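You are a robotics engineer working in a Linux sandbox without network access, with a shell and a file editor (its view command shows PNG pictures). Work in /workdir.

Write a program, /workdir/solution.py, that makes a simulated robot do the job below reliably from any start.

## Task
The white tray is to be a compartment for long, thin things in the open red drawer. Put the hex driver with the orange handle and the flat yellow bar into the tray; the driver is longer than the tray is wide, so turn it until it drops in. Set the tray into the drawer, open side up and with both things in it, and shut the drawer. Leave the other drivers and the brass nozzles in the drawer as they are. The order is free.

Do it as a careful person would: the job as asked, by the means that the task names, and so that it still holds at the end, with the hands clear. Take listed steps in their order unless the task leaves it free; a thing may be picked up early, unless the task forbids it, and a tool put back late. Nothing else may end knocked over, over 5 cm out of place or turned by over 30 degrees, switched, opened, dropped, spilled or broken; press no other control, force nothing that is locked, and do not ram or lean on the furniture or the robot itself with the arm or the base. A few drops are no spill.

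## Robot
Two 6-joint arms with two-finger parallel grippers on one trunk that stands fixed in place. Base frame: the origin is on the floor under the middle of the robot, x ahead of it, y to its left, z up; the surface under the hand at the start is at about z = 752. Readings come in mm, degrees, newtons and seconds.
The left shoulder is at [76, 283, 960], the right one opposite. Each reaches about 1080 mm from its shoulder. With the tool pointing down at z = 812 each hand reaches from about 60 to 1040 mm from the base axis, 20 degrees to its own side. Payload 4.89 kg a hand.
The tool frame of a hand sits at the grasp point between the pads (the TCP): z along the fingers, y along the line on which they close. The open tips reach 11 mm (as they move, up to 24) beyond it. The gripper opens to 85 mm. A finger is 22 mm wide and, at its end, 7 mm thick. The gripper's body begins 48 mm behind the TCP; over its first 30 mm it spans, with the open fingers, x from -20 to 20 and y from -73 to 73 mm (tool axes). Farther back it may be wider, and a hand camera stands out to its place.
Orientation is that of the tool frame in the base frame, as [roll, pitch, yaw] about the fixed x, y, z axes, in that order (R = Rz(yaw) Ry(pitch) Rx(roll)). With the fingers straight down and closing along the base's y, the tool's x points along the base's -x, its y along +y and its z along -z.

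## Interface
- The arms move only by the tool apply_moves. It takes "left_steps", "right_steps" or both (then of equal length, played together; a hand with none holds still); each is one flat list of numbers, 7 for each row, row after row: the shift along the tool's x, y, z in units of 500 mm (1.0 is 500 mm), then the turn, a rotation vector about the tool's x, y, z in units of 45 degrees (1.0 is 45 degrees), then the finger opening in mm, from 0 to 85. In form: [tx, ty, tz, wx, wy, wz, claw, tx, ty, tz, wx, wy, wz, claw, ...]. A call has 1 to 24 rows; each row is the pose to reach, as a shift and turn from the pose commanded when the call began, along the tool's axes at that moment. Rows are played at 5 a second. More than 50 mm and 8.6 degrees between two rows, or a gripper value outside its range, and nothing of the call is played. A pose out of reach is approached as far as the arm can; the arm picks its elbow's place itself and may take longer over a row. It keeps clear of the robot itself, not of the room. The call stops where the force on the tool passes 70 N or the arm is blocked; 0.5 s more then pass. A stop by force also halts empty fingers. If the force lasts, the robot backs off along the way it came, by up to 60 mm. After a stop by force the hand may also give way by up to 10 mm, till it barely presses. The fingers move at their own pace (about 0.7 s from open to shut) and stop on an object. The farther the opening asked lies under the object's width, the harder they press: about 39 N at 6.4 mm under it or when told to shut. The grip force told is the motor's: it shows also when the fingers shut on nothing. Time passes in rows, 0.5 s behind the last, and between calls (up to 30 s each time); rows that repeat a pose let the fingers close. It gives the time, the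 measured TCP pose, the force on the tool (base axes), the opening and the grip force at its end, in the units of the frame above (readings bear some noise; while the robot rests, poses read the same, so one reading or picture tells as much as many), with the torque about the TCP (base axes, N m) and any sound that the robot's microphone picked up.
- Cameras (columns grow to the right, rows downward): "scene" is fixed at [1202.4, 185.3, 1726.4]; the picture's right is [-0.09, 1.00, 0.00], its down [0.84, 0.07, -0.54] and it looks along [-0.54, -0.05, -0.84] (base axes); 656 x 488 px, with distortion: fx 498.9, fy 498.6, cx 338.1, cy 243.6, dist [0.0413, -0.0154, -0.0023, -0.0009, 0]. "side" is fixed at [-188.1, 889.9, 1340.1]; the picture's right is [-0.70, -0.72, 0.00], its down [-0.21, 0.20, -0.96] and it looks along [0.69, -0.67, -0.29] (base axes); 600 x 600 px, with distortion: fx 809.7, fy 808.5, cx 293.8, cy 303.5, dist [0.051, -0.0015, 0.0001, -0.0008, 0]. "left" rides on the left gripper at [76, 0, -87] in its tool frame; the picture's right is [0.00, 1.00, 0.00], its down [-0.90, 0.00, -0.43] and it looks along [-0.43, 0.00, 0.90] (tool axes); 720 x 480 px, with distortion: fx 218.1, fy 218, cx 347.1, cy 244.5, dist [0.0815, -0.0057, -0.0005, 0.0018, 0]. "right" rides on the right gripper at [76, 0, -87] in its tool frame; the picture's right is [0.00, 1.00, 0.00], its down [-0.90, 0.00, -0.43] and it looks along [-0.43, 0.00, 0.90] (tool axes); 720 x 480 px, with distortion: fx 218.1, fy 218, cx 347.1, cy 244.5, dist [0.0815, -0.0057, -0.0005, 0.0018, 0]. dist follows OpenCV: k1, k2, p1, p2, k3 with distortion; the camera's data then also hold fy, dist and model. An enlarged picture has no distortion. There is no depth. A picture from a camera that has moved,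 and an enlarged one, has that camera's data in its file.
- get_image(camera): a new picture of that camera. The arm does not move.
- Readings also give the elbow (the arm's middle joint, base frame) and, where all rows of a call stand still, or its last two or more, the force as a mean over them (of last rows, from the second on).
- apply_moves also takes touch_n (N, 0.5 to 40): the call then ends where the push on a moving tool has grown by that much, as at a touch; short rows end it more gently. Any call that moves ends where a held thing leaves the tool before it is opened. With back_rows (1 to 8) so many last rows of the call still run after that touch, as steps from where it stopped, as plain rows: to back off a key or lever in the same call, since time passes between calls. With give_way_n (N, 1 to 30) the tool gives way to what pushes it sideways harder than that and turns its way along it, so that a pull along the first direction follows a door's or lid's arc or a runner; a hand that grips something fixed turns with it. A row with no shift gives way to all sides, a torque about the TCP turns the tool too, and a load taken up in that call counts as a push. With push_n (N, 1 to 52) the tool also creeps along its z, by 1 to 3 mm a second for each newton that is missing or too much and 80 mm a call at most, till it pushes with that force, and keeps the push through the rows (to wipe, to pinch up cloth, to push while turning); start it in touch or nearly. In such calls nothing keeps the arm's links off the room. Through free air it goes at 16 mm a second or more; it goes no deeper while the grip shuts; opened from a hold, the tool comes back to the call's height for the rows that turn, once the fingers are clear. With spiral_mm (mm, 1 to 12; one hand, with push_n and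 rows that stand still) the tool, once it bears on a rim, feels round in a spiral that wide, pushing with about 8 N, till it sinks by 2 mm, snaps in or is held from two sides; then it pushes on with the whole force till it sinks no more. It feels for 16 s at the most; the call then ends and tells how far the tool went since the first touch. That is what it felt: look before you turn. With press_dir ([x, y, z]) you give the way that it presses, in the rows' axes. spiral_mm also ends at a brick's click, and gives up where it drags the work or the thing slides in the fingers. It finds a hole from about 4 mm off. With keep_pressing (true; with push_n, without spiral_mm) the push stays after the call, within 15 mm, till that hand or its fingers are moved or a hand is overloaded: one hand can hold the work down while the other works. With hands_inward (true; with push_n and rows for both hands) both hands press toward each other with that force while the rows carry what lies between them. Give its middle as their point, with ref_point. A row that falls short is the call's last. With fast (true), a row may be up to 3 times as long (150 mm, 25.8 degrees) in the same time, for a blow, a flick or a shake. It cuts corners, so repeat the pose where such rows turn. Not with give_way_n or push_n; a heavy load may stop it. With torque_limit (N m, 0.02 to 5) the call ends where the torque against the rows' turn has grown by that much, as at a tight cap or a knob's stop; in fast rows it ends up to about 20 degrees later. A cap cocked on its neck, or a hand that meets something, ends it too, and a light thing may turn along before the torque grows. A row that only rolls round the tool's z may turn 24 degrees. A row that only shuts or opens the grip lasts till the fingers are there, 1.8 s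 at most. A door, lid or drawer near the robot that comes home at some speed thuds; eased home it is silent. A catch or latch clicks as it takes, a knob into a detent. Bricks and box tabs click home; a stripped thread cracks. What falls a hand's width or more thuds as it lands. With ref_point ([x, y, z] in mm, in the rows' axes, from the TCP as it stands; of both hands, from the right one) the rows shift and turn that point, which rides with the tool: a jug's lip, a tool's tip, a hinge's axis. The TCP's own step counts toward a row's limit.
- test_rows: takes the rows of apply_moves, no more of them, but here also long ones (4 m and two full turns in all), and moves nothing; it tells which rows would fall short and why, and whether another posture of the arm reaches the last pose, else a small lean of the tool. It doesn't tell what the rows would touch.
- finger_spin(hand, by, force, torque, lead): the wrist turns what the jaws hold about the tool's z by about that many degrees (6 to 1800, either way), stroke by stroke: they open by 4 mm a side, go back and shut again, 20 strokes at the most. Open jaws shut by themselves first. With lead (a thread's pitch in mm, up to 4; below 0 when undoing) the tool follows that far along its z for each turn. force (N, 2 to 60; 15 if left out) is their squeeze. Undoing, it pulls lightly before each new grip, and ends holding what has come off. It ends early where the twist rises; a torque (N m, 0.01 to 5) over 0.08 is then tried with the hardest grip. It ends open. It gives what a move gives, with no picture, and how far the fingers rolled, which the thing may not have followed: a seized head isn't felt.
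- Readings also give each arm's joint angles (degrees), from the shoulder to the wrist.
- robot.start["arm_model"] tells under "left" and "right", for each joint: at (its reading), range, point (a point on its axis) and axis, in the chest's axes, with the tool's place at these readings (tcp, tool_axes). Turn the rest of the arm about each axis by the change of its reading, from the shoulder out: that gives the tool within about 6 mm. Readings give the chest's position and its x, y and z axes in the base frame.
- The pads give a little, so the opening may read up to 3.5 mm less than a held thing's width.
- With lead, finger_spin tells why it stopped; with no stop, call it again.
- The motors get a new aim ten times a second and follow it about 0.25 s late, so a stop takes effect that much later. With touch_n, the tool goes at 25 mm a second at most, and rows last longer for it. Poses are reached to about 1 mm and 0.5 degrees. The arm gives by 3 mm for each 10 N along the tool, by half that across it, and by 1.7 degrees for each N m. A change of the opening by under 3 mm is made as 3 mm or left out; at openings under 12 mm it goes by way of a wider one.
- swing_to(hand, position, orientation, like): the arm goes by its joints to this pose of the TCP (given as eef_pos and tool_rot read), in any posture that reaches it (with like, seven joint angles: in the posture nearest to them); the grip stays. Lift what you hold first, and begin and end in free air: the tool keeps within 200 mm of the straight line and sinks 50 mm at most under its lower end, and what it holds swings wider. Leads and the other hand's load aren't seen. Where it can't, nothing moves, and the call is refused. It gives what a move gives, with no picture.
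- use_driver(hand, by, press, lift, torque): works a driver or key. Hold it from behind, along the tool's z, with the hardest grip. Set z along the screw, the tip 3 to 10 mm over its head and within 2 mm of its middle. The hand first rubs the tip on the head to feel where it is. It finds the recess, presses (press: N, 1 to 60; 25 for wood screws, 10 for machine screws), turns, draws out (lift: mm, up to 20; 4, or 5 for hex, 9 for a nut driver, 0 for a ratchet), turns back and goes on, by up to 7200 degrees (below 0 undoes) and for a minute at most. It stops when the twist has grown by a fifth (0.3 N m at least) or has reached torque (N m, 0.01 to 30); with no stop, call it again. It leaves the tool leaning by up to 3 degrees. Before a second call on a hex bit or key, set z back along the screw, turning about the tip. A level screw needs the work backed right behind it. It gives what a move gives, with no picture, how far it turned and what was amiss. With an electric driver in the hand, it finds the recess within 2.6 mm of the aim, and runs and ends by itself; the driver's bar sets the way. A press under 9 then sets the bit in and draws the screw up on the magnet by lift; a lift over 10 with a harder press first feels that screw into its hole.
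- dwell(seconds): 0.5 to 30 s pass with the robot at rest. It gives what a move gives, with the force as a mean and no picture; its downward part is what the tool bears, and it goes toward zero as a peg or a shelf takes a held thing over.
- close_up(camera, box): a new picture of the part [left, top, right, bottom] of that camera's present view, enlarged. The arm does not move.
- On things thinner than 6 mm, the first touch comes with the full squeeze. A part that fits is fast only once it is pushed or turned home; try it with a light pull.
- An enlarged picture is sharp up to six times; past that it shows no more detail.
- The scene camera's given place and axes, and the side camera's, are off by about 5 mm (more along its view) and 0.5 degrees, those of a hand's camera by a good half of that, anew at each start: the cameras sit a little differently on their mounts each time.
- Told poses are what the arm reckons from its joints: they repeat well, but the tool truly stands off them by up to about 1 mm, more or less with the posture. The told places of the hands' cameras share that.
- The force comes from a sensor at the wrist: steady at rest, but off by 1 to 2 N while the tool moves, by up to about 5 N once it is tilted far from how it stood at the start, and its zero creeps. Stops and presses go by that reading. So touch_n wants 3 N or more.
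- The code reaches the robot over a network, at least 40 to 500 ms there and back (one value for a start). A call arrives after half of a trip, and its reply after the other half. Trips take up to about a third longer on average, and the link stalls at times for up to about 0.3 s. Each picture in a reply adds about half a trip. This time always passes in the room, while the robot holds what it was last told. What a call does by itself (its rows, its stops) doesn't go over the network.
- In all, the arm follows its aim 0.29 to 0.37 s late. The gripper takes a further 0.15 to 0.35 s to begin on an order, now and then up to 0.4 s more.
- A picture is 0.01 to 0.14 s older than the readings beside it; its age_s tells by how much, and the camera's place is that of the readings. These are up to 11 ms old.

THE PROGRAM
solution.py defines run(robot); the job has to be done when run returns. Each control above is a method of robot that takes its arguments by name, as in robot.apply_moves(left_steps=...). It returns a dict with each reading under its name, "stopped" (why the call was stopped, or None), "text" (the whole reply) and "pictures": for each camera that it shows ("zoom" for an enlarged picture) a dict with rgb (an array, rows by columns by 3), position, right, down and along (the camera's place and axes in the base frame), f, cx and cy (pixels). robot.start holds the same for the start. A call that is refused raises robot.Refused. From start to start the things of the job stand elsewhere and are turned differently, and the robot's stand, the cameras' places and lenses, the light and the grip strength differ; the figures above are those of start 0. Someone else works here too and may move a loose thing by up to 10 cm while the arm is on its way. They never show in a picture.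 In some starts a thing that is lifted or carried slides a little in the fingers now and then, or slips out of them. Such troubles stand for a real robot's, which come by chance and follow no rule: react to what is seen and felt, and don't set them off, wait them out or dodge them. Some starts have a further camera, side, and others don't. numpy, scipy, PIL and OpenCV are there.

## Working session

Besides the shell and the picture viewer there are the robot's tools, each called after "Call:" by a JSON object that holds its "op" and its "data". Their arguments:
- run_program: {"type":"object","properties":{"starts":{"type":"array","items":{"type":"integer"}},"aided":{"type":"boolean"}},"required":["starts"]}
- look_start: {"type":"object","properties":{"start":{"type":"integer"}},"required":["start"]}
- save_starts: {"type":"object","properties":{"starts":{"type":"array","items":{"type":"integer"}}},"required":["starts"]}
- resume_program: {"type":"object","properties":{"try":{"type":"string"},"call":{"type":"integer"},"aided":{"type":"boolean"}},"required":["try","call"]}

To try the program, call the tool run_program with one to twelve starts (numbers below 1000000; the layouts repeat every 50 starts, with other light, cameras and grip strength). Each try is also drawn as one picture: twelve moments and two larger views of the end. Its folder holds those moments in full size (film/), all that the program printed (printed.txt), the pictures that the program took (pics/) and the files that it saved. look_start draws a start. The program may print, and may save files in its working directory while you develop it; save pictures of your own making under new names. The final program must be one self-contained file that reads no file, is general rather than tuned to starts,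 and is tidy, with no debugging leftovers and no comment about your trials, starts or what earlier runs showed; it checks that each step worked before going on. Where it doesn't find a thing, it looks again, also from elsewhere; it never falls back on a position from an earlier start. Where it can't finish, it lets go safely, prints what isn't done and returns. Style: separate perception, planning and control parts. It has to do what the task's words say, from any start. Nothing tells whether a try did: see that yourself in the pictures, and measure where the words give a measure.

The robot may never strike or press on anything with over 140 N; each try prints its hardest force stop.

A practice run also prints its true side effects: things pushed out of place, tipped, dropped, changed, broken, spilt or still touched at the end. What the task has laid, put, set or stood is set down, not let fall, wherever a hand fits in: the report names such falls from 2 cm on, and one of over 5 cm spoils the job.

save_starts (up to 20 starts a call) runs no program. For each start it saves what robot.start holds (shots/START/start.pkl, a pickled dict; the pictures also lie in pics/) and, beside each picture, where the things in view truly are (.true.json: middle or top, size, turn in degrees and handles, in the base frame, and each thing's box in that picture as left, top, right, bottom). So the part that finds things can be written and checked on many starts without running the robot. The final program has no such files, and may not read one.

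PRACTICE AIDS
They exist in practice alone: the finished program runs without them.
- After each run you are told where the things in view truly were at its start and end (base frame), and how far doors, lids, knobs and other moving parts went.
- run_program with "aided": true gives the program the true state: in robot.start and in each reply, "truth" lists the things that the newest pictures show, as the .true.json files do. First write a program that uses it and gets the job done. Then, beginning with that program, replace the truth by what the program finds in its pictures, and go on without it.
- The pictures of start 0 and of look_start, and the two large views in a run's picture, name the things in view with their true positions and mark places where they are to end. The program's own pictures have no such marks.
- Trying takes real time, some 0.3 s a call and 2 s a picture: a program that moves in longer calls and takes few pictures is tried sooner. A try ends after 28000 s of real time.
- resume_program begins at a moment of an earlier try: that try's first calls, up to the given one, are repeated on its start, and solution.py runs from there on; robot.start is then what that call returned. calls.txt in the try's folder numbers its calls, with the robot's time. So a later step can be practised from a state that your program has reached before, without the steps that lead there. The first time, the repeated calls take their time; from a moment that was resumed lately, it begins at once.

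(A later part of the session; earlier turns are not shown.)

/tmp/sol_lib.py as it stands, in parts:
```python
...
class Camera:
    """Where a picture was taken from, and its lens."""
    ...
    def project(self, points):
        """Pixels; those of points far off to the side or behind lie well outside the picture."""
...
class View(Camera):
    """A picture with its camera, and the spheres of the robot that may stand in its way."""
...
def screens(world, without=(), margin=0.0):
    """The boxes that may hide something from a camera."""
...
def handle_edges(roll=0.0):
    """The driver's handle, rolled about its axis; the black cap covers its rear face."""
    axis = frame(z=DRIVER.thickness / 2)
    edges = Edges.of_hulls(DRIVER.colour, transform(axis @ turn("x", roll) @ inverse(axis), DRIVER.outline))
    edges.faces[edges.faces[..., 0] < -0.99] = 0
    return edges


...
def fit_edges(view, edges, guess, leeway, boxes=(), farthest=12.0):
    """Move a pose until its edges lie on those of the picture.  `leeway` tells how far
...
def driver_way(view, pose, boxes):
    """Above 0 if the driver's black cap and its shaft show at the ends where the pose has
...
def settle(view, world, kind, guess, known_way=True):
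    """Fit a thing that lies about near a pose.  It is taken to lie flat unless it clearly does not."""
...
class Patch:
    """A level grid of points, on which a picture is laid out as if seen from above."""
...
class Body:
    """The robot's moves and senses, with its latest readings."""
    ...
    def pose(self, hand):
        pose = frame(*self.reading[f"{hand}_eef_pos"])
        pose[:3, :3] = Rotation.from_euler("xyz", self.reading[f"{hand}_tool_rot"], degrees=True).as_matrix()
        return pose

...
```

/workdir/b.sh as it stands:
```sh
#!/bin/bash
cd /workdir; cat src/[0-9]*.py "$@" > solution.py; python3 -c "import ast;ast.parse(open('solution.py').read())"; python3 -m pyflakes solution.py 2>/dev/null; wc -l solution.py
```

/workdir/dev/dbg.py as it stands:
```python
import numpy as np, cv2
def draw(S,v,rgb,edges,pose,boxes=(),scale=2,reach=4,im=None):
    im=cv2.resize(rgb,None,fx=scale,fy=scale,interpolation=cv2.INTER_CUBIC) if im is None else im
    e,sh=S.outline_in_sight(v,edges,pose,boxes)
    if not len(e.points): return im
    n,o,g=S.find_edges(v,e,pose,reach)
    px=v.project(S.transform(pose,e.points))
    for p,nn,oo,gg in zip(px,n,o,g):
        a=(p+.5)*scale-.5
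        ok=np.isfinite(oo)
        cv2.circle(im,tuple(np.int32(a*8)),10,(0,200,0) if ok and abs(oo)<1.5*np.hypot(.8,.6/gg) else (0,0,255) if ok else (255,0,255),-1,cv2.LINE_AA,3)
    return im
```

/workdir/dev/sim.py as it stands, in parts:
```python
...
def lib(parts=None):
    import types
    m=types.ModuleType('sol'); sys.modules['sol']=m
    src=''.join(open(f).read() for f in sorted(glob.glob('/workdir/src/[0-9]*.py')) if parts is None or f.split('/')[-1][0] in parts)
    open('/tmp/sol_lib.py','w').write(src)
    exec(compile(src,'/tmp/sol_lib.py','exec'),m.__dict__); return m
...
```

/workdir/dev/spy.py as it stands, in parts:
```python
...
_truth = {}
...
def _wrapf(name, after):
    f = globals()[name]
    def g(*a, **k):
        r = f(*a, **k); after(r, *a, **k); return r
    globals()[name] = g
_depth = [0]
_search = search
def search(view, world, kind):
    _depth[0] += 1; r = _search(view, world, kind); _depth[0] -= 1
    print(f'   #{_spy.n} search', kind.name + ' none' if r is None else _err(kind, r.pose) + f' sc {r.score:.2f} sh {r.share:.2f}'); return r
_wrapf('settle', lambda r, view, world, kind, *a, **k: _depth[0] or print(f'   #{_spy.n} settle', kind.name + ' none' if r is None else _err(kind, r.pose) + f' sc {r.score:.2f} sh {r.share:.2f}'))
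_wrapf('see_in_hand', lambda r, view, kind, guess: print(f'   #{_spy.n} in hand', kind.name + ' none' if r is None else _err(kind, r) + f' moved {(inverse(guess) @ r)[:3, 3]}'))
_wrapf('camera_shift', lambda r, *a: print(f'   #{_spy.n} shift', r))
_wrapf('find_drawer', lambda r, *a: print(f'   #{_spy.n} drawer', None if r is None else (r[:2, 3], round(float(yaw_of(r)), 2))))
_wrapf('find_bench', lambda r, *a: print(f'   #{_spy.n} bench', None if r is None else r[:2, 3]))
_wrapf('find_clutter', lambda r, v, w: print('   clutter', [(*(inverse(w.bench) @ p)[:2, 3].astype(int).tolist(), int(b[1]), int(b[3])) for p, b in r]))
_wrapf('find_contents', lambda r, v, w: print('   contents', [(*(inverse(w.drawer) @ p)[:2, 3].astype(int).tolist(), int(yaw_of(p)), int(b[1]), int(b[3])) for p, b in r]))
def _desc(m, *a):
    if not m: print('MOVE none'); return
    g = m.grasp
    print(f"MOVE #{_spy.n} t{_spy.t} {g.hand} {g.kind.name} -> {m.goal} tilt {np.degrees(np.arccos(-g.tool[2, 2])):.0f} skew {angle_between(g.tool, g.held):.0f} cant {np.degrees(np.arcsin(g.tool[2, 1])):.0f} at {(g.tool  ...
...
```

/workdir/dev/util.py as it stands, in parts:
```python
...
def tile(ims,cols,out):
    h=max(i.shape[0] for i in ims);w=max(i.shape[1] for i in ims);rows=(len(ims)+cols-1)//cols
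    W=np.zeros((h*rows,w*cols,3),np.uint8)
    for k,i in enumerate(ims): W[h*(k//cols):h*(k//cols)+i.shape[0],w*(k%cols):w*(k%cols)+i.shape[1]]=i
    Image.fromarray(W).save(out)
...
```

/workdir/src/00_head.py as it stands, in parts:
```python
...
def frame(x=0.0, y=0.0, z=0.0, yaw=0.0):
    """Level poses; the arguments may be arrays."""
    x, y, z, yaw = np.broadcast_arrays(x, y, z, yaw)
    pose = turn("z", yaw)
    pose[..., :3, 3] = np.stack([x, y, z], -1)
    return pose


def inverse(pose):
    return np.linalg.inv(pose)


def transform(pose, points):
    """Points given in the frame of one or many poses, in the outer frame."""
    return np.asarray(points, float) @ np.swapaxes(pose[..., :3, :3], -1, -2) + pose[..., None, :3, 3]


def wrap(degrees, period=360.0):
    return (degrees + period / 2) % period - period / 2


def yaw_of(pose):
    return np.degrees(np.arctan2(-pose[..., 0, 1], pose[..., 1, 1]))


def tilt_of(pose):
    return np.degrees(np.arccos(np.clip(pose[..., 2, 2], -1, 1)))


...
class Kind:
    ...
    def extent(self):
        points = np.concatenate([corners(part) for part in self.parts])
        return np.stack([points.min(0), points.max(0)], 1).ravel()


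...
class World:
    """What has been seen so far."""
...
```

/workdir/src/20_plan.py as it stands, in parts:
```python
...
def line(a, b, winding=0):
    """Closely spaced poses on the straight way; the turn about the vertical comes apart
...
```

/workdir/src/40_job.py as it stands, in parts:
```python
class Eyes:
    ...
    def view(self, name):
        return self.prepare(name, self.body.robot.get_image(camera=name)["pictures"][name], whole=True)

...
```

View /workdir/v/r7.png

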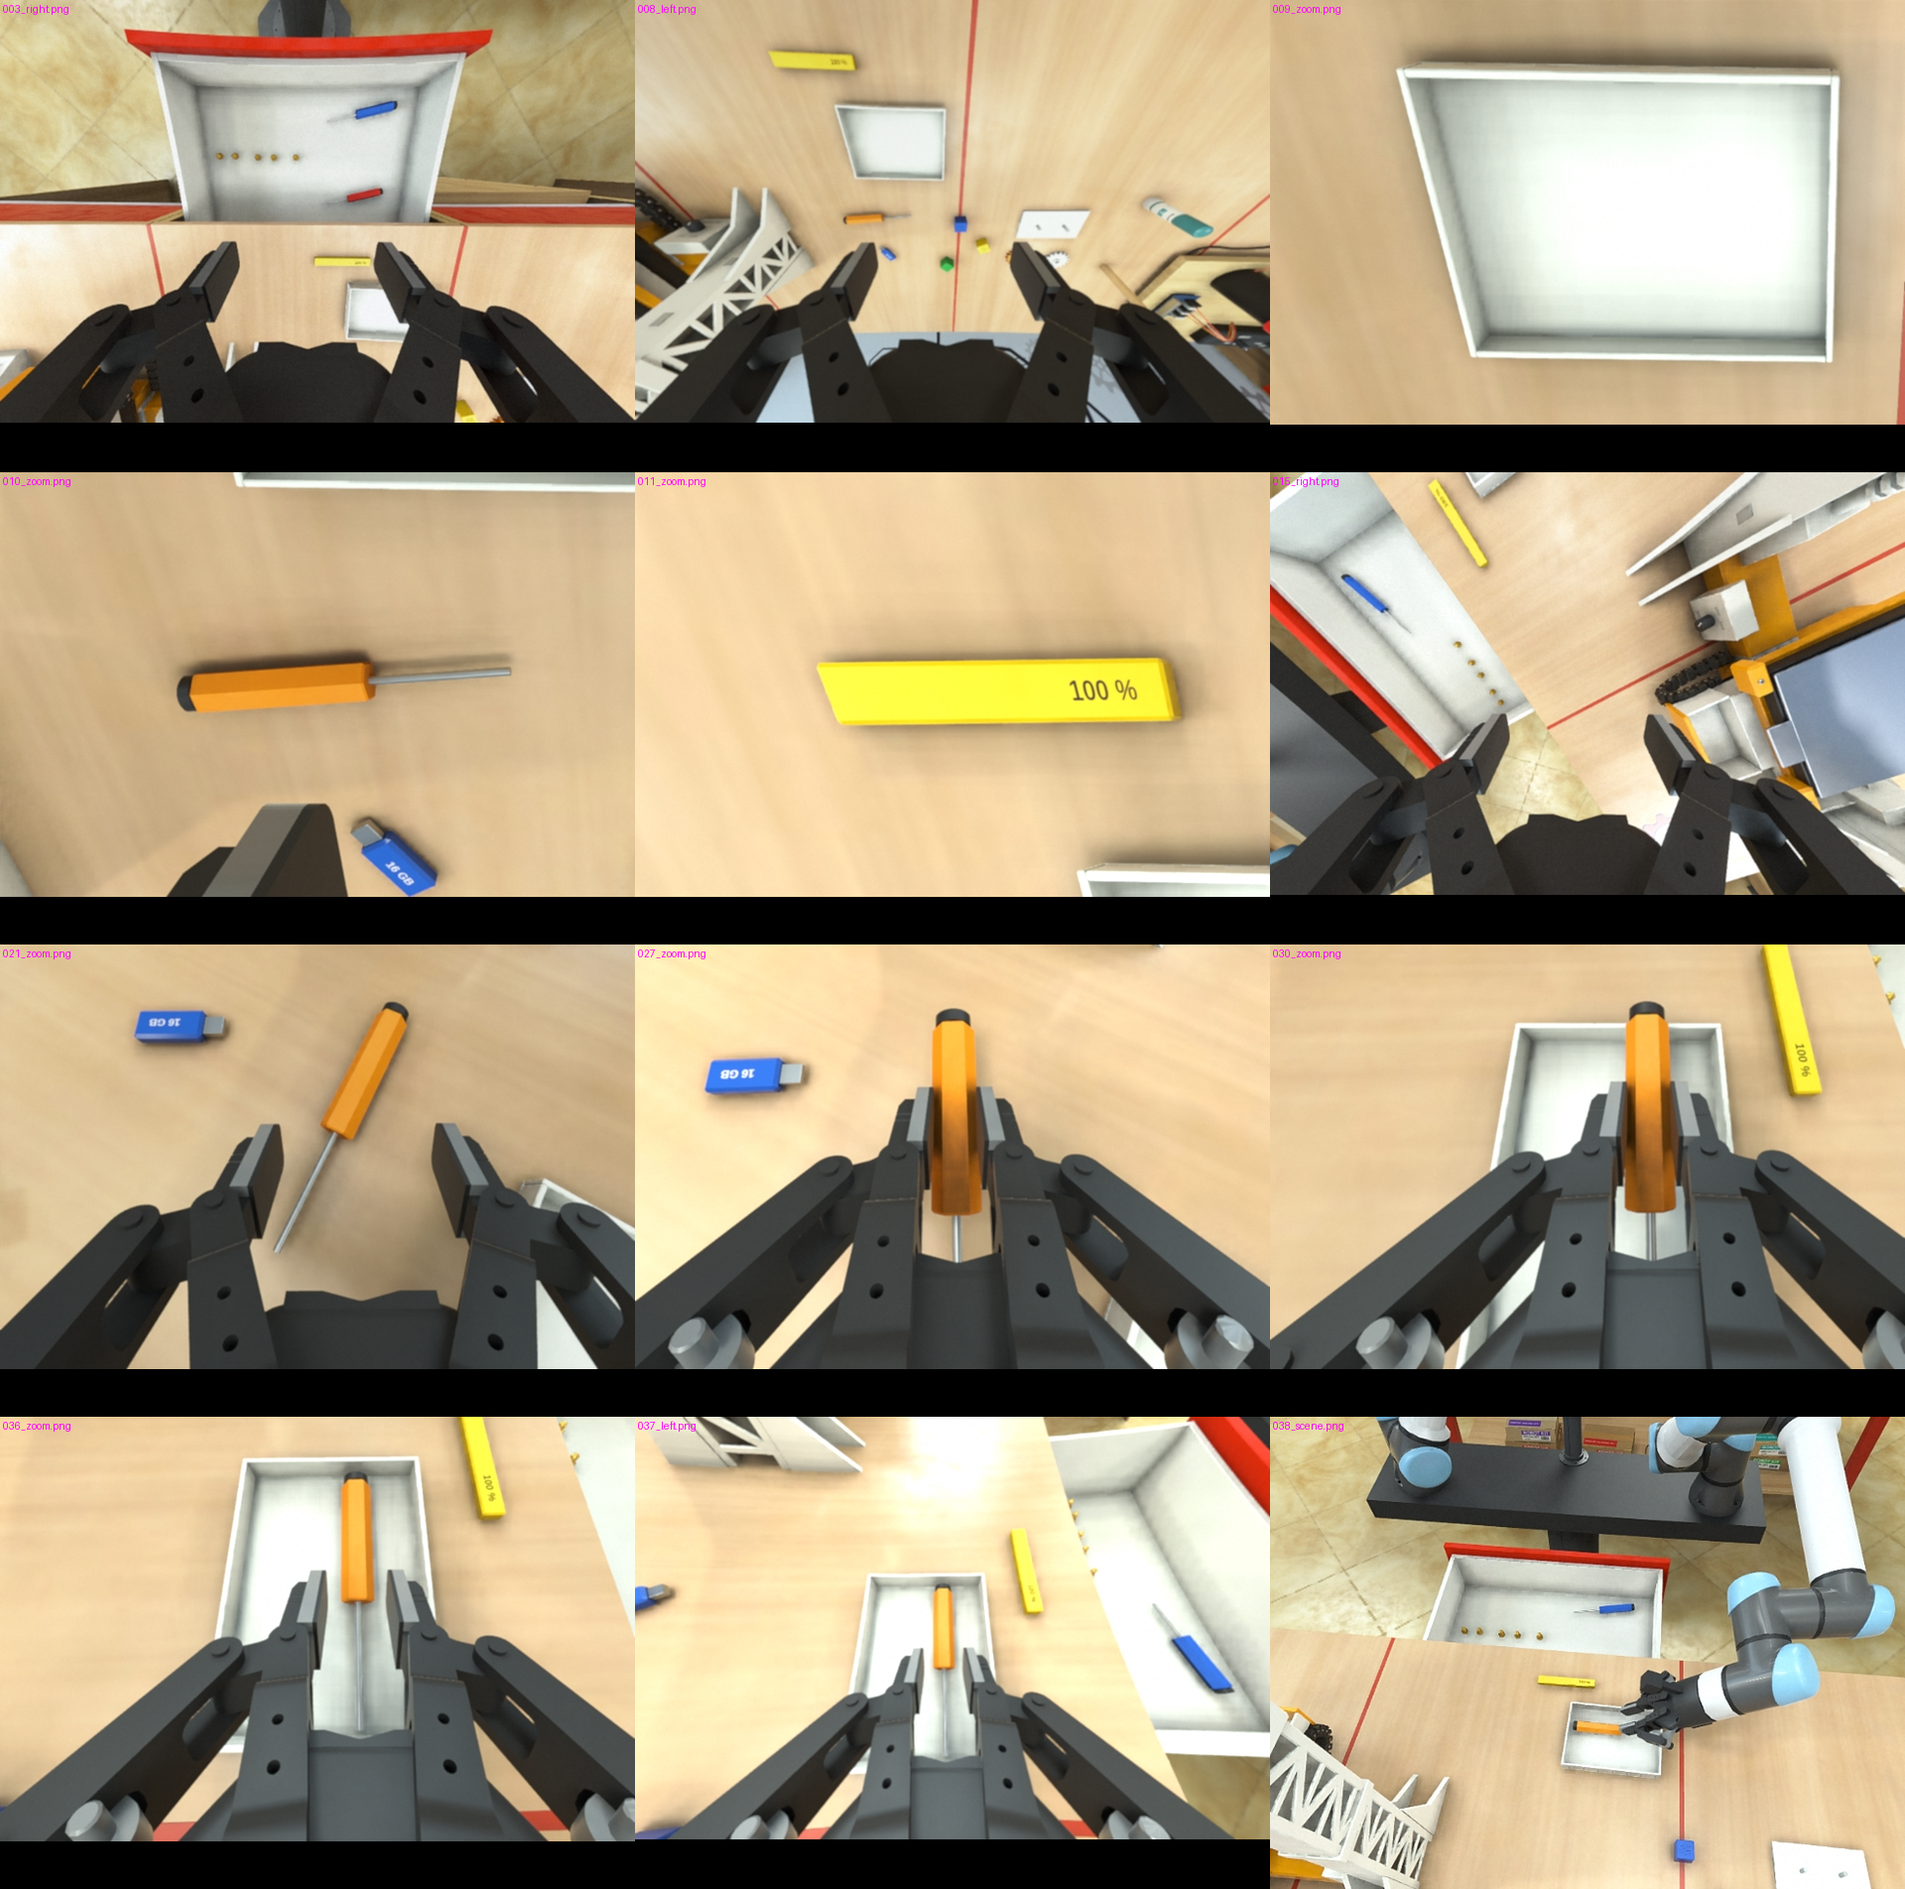

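```bash
cd /workdir; python3 - <<'E'
s=open('dev/spy.py').read()
s=s.replace("_depth = [0]\n","""_depth = [0]
import pickle as _pk
_init = View.__init__
def _init2(s, picture): _init(s, picture); s.picture = picture
View.__init__ = _init2
_count = [0]
def _dump(what, view, world, kind, guess, r):
    _count[0] += 1
    W = None if world is None else dict(bench=world.bench, drawer=world.drawer, things={k.name: p for k, p in world.things.items()})
    pic = dict(view.picture); pic['rgb'] = cv2.imencode('.png', pic['rgb'])[1]
    _pk.dump(dict(what=what, pic=pic, pose=view.pose, spheres=view.spheres, world=W, kind=kind.name, guess=guess, ok=r is not None,
                  truth={k.name: v for k, v in _truth.items()}), open(f'd{_spy.n:03d}_{_count[0]:03d}_{what}_{kind.name}.pkl', 'wb'))
_wrapf('settle', lambda r, view, world, kind, guess, *a, **k: _depth[0] or _dump('settle', view, world, kind, guess, r))
_wrapf('see_in_hand', lambda r, view, kind, guess: _dump('hand', view, None, kind, guess, r))
""").replace("_depth[0] -= 1\n","_depth[0] -= 1; _dump('search', view, world, kind, None, r)\n")
open('dev/spy.py','w').write(s)
E
cat > dev/rp.py <<'E'
import pickle, glob, sys, cv2, numpy as np
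from sim import lib
from dbg import draw
from util import tile
S=lib('0123')
np.set_printoptions(suppress=True,precision=1,linewidth=200)
K={k.name:k for k in (S.TRAY,S.DRIVER,S.BAR)}
def load(f):
    d=pickle.load(open(f,'rb')); d['pic']['rgb']=cv2.imdecode(d['pic']['rgb'],1)
    v=S.View(d['pic']); v.pose=d['pose']; v.spheres=d['spheres']; d['view']=v; d['kind']=K[d['kind']]
    W=d['world']
    if W: d['world']=S.World(W['bench'],W['drawer'],{K[n]:p for n,p in W['things'].items()})
    return d
def err(d,pose):
    k=d['kind']; c=S.transform(pose,[(0,0,k.extent[5]/2)])[0]
    if k.name not in d['truth']: return None
    x=min(d['truth'][k.name],key=lambda x:np.linalg.norm(c-x['centre']))
    return np.r_[(c-x['centre'])@pose[:3,:3],S.wrap(S.yaw_of(pose)-x['yaw'],360 if k is S.DRIVER else 180),S.tilt_of(pose),x['tilt']]
E
./b.sh dev/spy.py; grep -n "" runs/007_start0/calls.txt | sed -n 28,40p | cut -c1-150
```

```text
1747 solution.py
28:28 61.5 s get_image
29:29 62.3 s get_image
30:30 63.2 s get_image
31:31 64.1 s get_image
32:32 64.9 s get_image
33:33 67.9 s apply_moves
34:34 68.2 s get_image
35:35 72.7 s apply_moves
36:36 77.7 s apply_moves
37:37 78.0 s get_image
38:38 83.6 s apply_moves
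39:39 83.9 s get_image
40:40 89.6 s apply_moves
```

```bash
cd /workdir/dev; cat > t9.py <<'E'
from rp import *
from util import load as L
ims=[]
for f,P in (('036_zoom',S.frame(842,190,903,89)),('010_zoom',S.frame(1020,121,900,95)),('021_zoom',S.frame(1020,121,900,95))):
    c=L(f'/workdir/runs/007_start0/pics/{f}.png'); v=S.View(c)
    w=S.World(S.frame(676,17),S.frame(378,17),{S.TRAY:S.frame(859,187,900,89)})
    bx=S.screens(w)
    for roll in (0,30):
        E=S.handle_edges(roll)
        r=S.fit_edges(v,E,P,(15,15,8,0,8,10),bx); print(f,roll,r.score,r.share,r.spread,r.pose[:3,3],S.tilt_of(r.pose), S.driver_way(v,r.pose,bx))
        im=draw(S,v,c['rgb'],E,r.pose,bx,scale=3)
        u=v.project(S.transform(P,[(-29,0,10)]))[0]*3; x0=int(np.clip(u[0]-400,0,2160-800)); y0=int(np.clip(u[1]-300,0,1440-600))
        ims.append(im[y0:y0+600,x0:x0+800])
    print(S.settle(v,w,S.DRIVER,P))
tile(ims,2,'../v/t9.png')
E
python3 t9.py
```

```text
036_zoom 0 0.0 0.0 inf [842. 190. 903.] 0.0 0.4831792
036_zoom 30 0.9761904761904762 1.0 0.25781507697770967 [840.2 182.9 898.7] 2.1881203401830174 0.5364207
None
010_zoom 0 0.9583333333333334 0.5714285714285714 0.2644522266546634 [1018.3  121.3  896. ] 4.241377701290744 0.64145553
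010_zoom 30 0.0 0.0 inf [1020.  121.  900.] 0.0 0.70383203
Sighting(pose=array([[  -0.1,   -1. ,    0. , 1015.5],
       [   1. ,   -0.1,    0. ,  122.1],
       [   0. ,    0. ,    1. ,  900. ],
       [   0. ,    0. ,    0. ,    1. ]]), score=np.float64(0.6666666666666666), share=np.float64(1.0), spread=np.float64(0.32273331516825066))
021_zoom 0 1.0 0.8452380952380952 0.33016426495085544 [1022.4  112.4  889.7] 2.038860160937464 0.63001186
021_zoom 30 0.9642857142857143 1.0 0.24291050523171784 [1020.3  115.7  901.1] 5.002864203677094 0.6635549
Sighting(pose=array([[  -0.1,   -1. ,    0. , 1021.3],
       [   1. ,   -0.1,    0. ,  115. ],
       [   0. ,    0. ,    1. ,  900. ],
       [   0. ,    0. ,    0. ,    1. ]]), score=np.float64(0.7380952380952381), share=np.float64(1.0), spread=np.float64(0.26195482220862476))
```

View /workdir/v/t9.png

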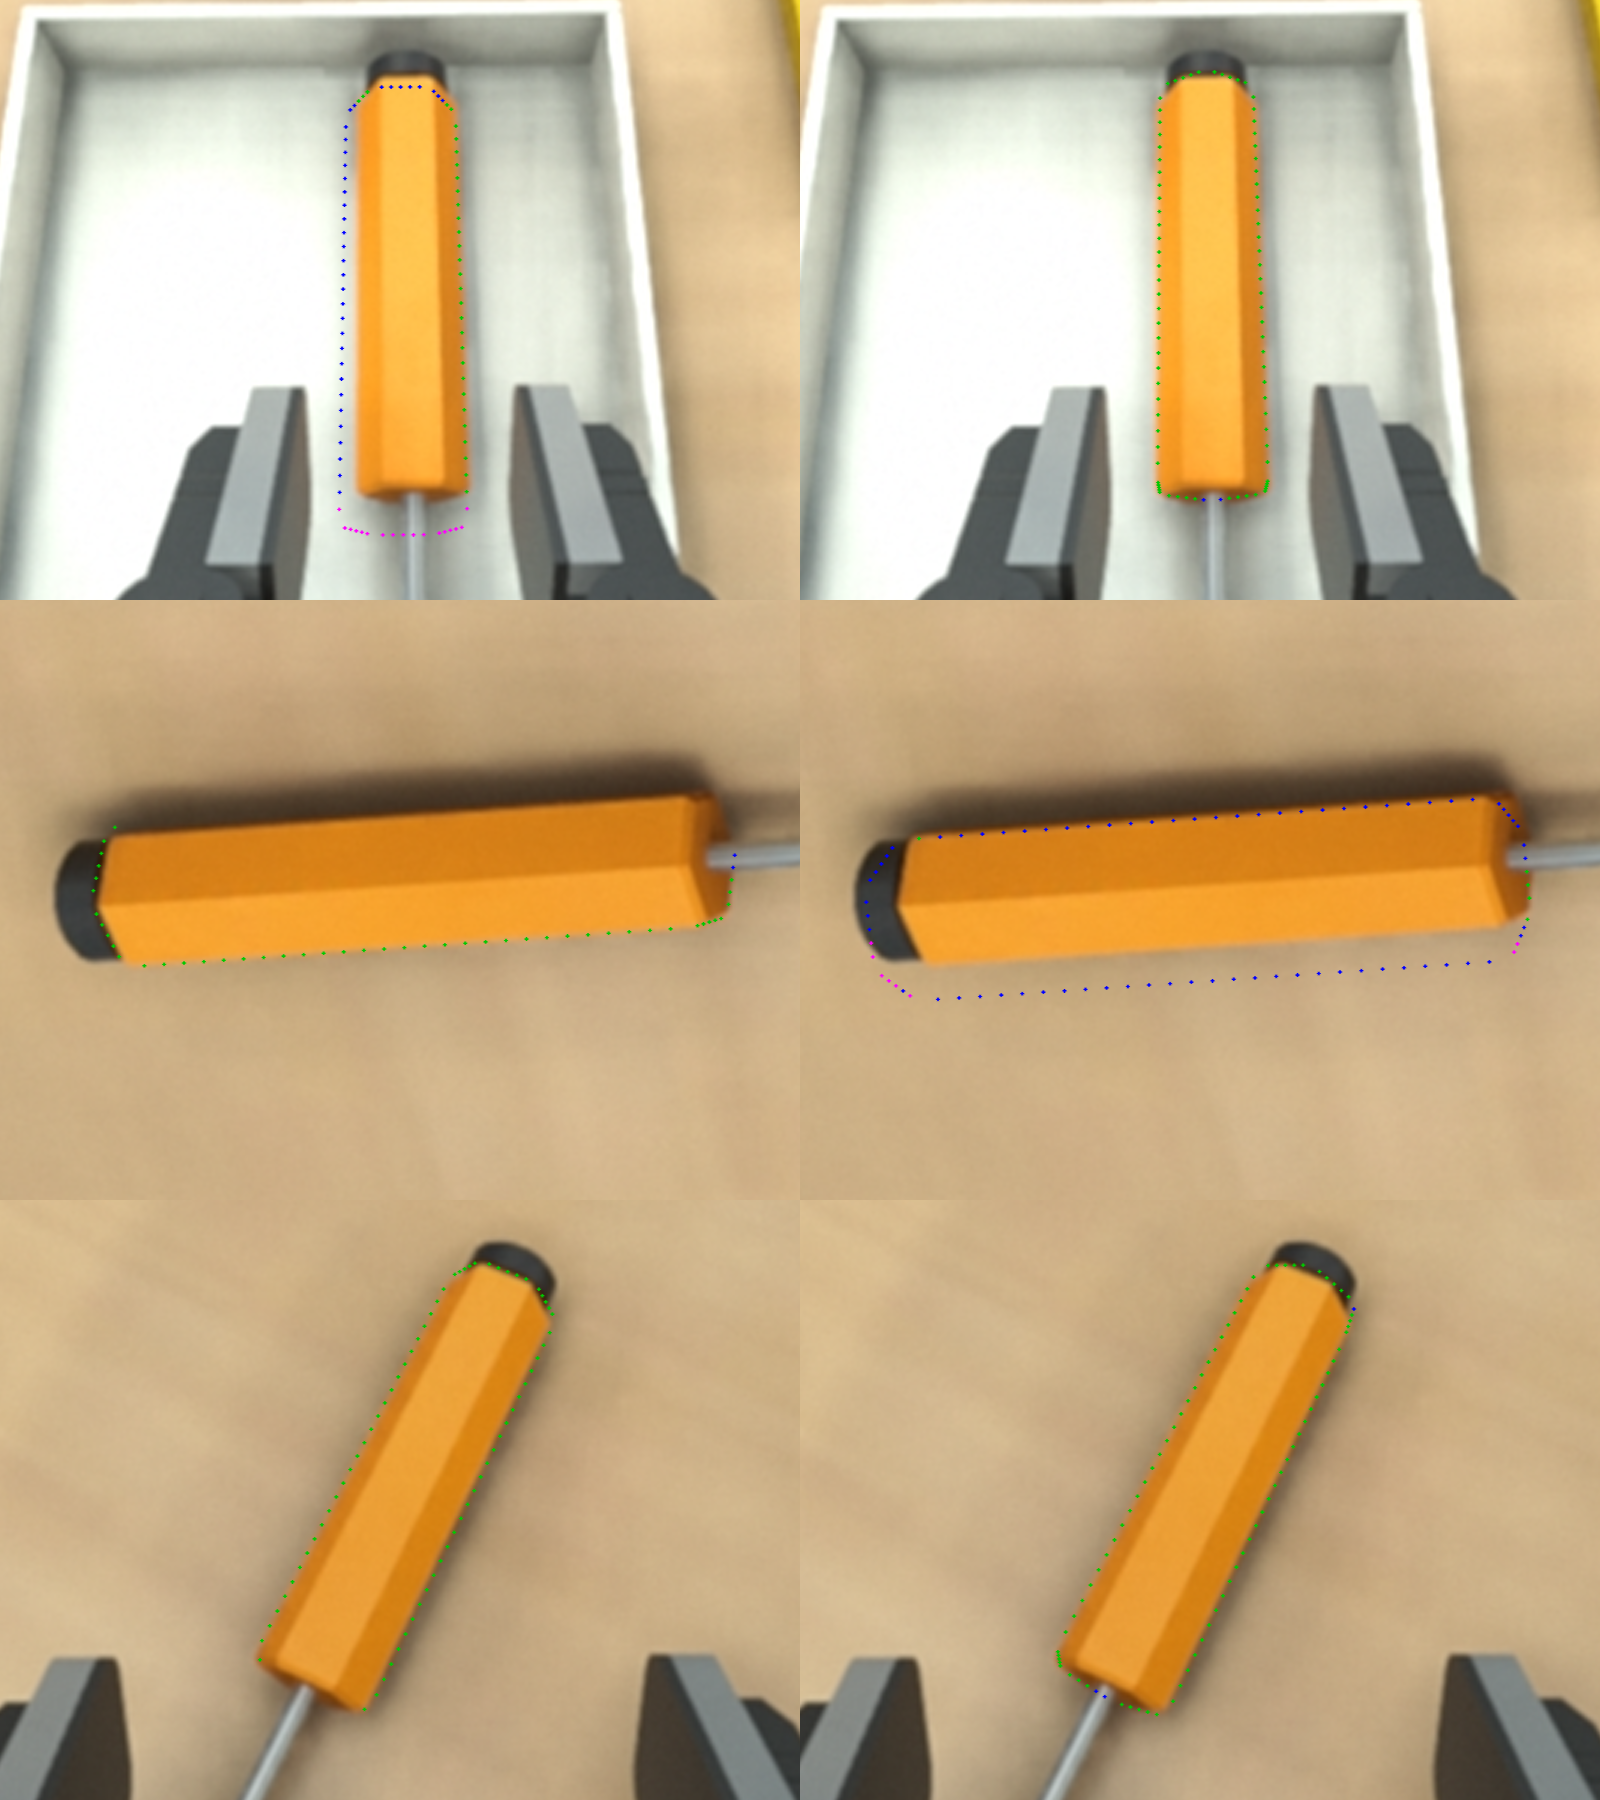

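```bash
cd /workdir/dev; python3 - <<'E'
from util import *
for t in truth(0):
    if t['name'] in('hex driver','test bar','sorting tray'): print(t)
E
cat > t10.py <<'E'
from rp import *
from util import load as L
st=pickle.load(open('/workdir/shots/0/start.pkl','rb'))
class R: start=st
b=S.Body(R); mount=S.inverse(b.pose('left'))@S.Camera(st['pictures']['left']).pose
def V(f):
    c=L(f'/workdir/runs/{f}.png'); v=S.View(c); tool=v.pose@S.inverse(mount); v.pose[:3,3]+=tool[:3,:3]@[-1.6,-1.2,-3.4]; return c,v
ims=[]
for f,P in (('007_start0/pics/036_zoom',S.frame(842,190,903,89)),('007_start0/pics/010_zoom',S.frame(1020,121,900,95)),('007_start0/pics/021_zoom',S.frame(1020,121,900,95)),('006_start0/pics/012_zoom',S.frame(1012,114,935,119)),('006_start0/pics/008_zoom',S.frame(1012,114,900,119))):
    c,v=V(f)
    for z in (10,18):
        pa=S.Patch(P,(-90,90,-20,20),z,0.1)
        im=cv2.remap(c['rgb'],np.float32(v.project(pa.points)),None,cv2.INTER_CUBIC)
        for x in range(-90,91,10): cv2.line(im,((x+90)*10,0),((x+90)*10,400),(0,0,255) if x else (255,0,255),1)
        for y in (-10,0,10): cv2.line(im,(0,(y+20)*10),(1800,(y+20)*10),(0,0,255),1)
        ims.append(im[60:340])
tile(ims[:8],1,'../v/t10.png')
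E
python3 t10.py
```

```text
{'name': 'hex driver', 'centre': [1020.0, 121.0, 910.0], 'size': [154.0, 19.0, 20.0], 'yaw': 95.0, 'tilt': 0, 'foot_top_z': [900.0, 920.0], 'box': [92, 296, 163, 320]}
{'name': 'test bar', 'centre': [748.0, 88.0, 905.0], 'size': [110.0, 16.0, 10.0], 'yaw': 90.0, 'tilt': 0, 'foot_top_z': [900.0, 910.0], 'box': [211, 332, 268, 356]}
{'name': 'sorting tray', 'centre': [859.0, 187.0, 911.0], 'size': [170.0, 120.0, 22.0], 'yaw': -91.0, 'tilt': 0, 'foot_top_z': [900.0, 922.0], 'box': [82, 312, 213, 366]}
{'name': 'hex driver', 'centre': [647.0, 132.0, 762.0], 'size': [154.0, 19.0, 20.0], 'yaw': -77.0, 'tilt': 0, 'foot_top_z': [752.0, 772.0], 'box': [253, 435, 290, 459]}
{'name': 'hex driver', 'centre': [456.0, 137.0, 762.0], 'size': [154.0, 19.0, 20.0], 'yaw': -78.0, 'tilt': 0, 'foot_top_z': [752.0, 772.0]}
```

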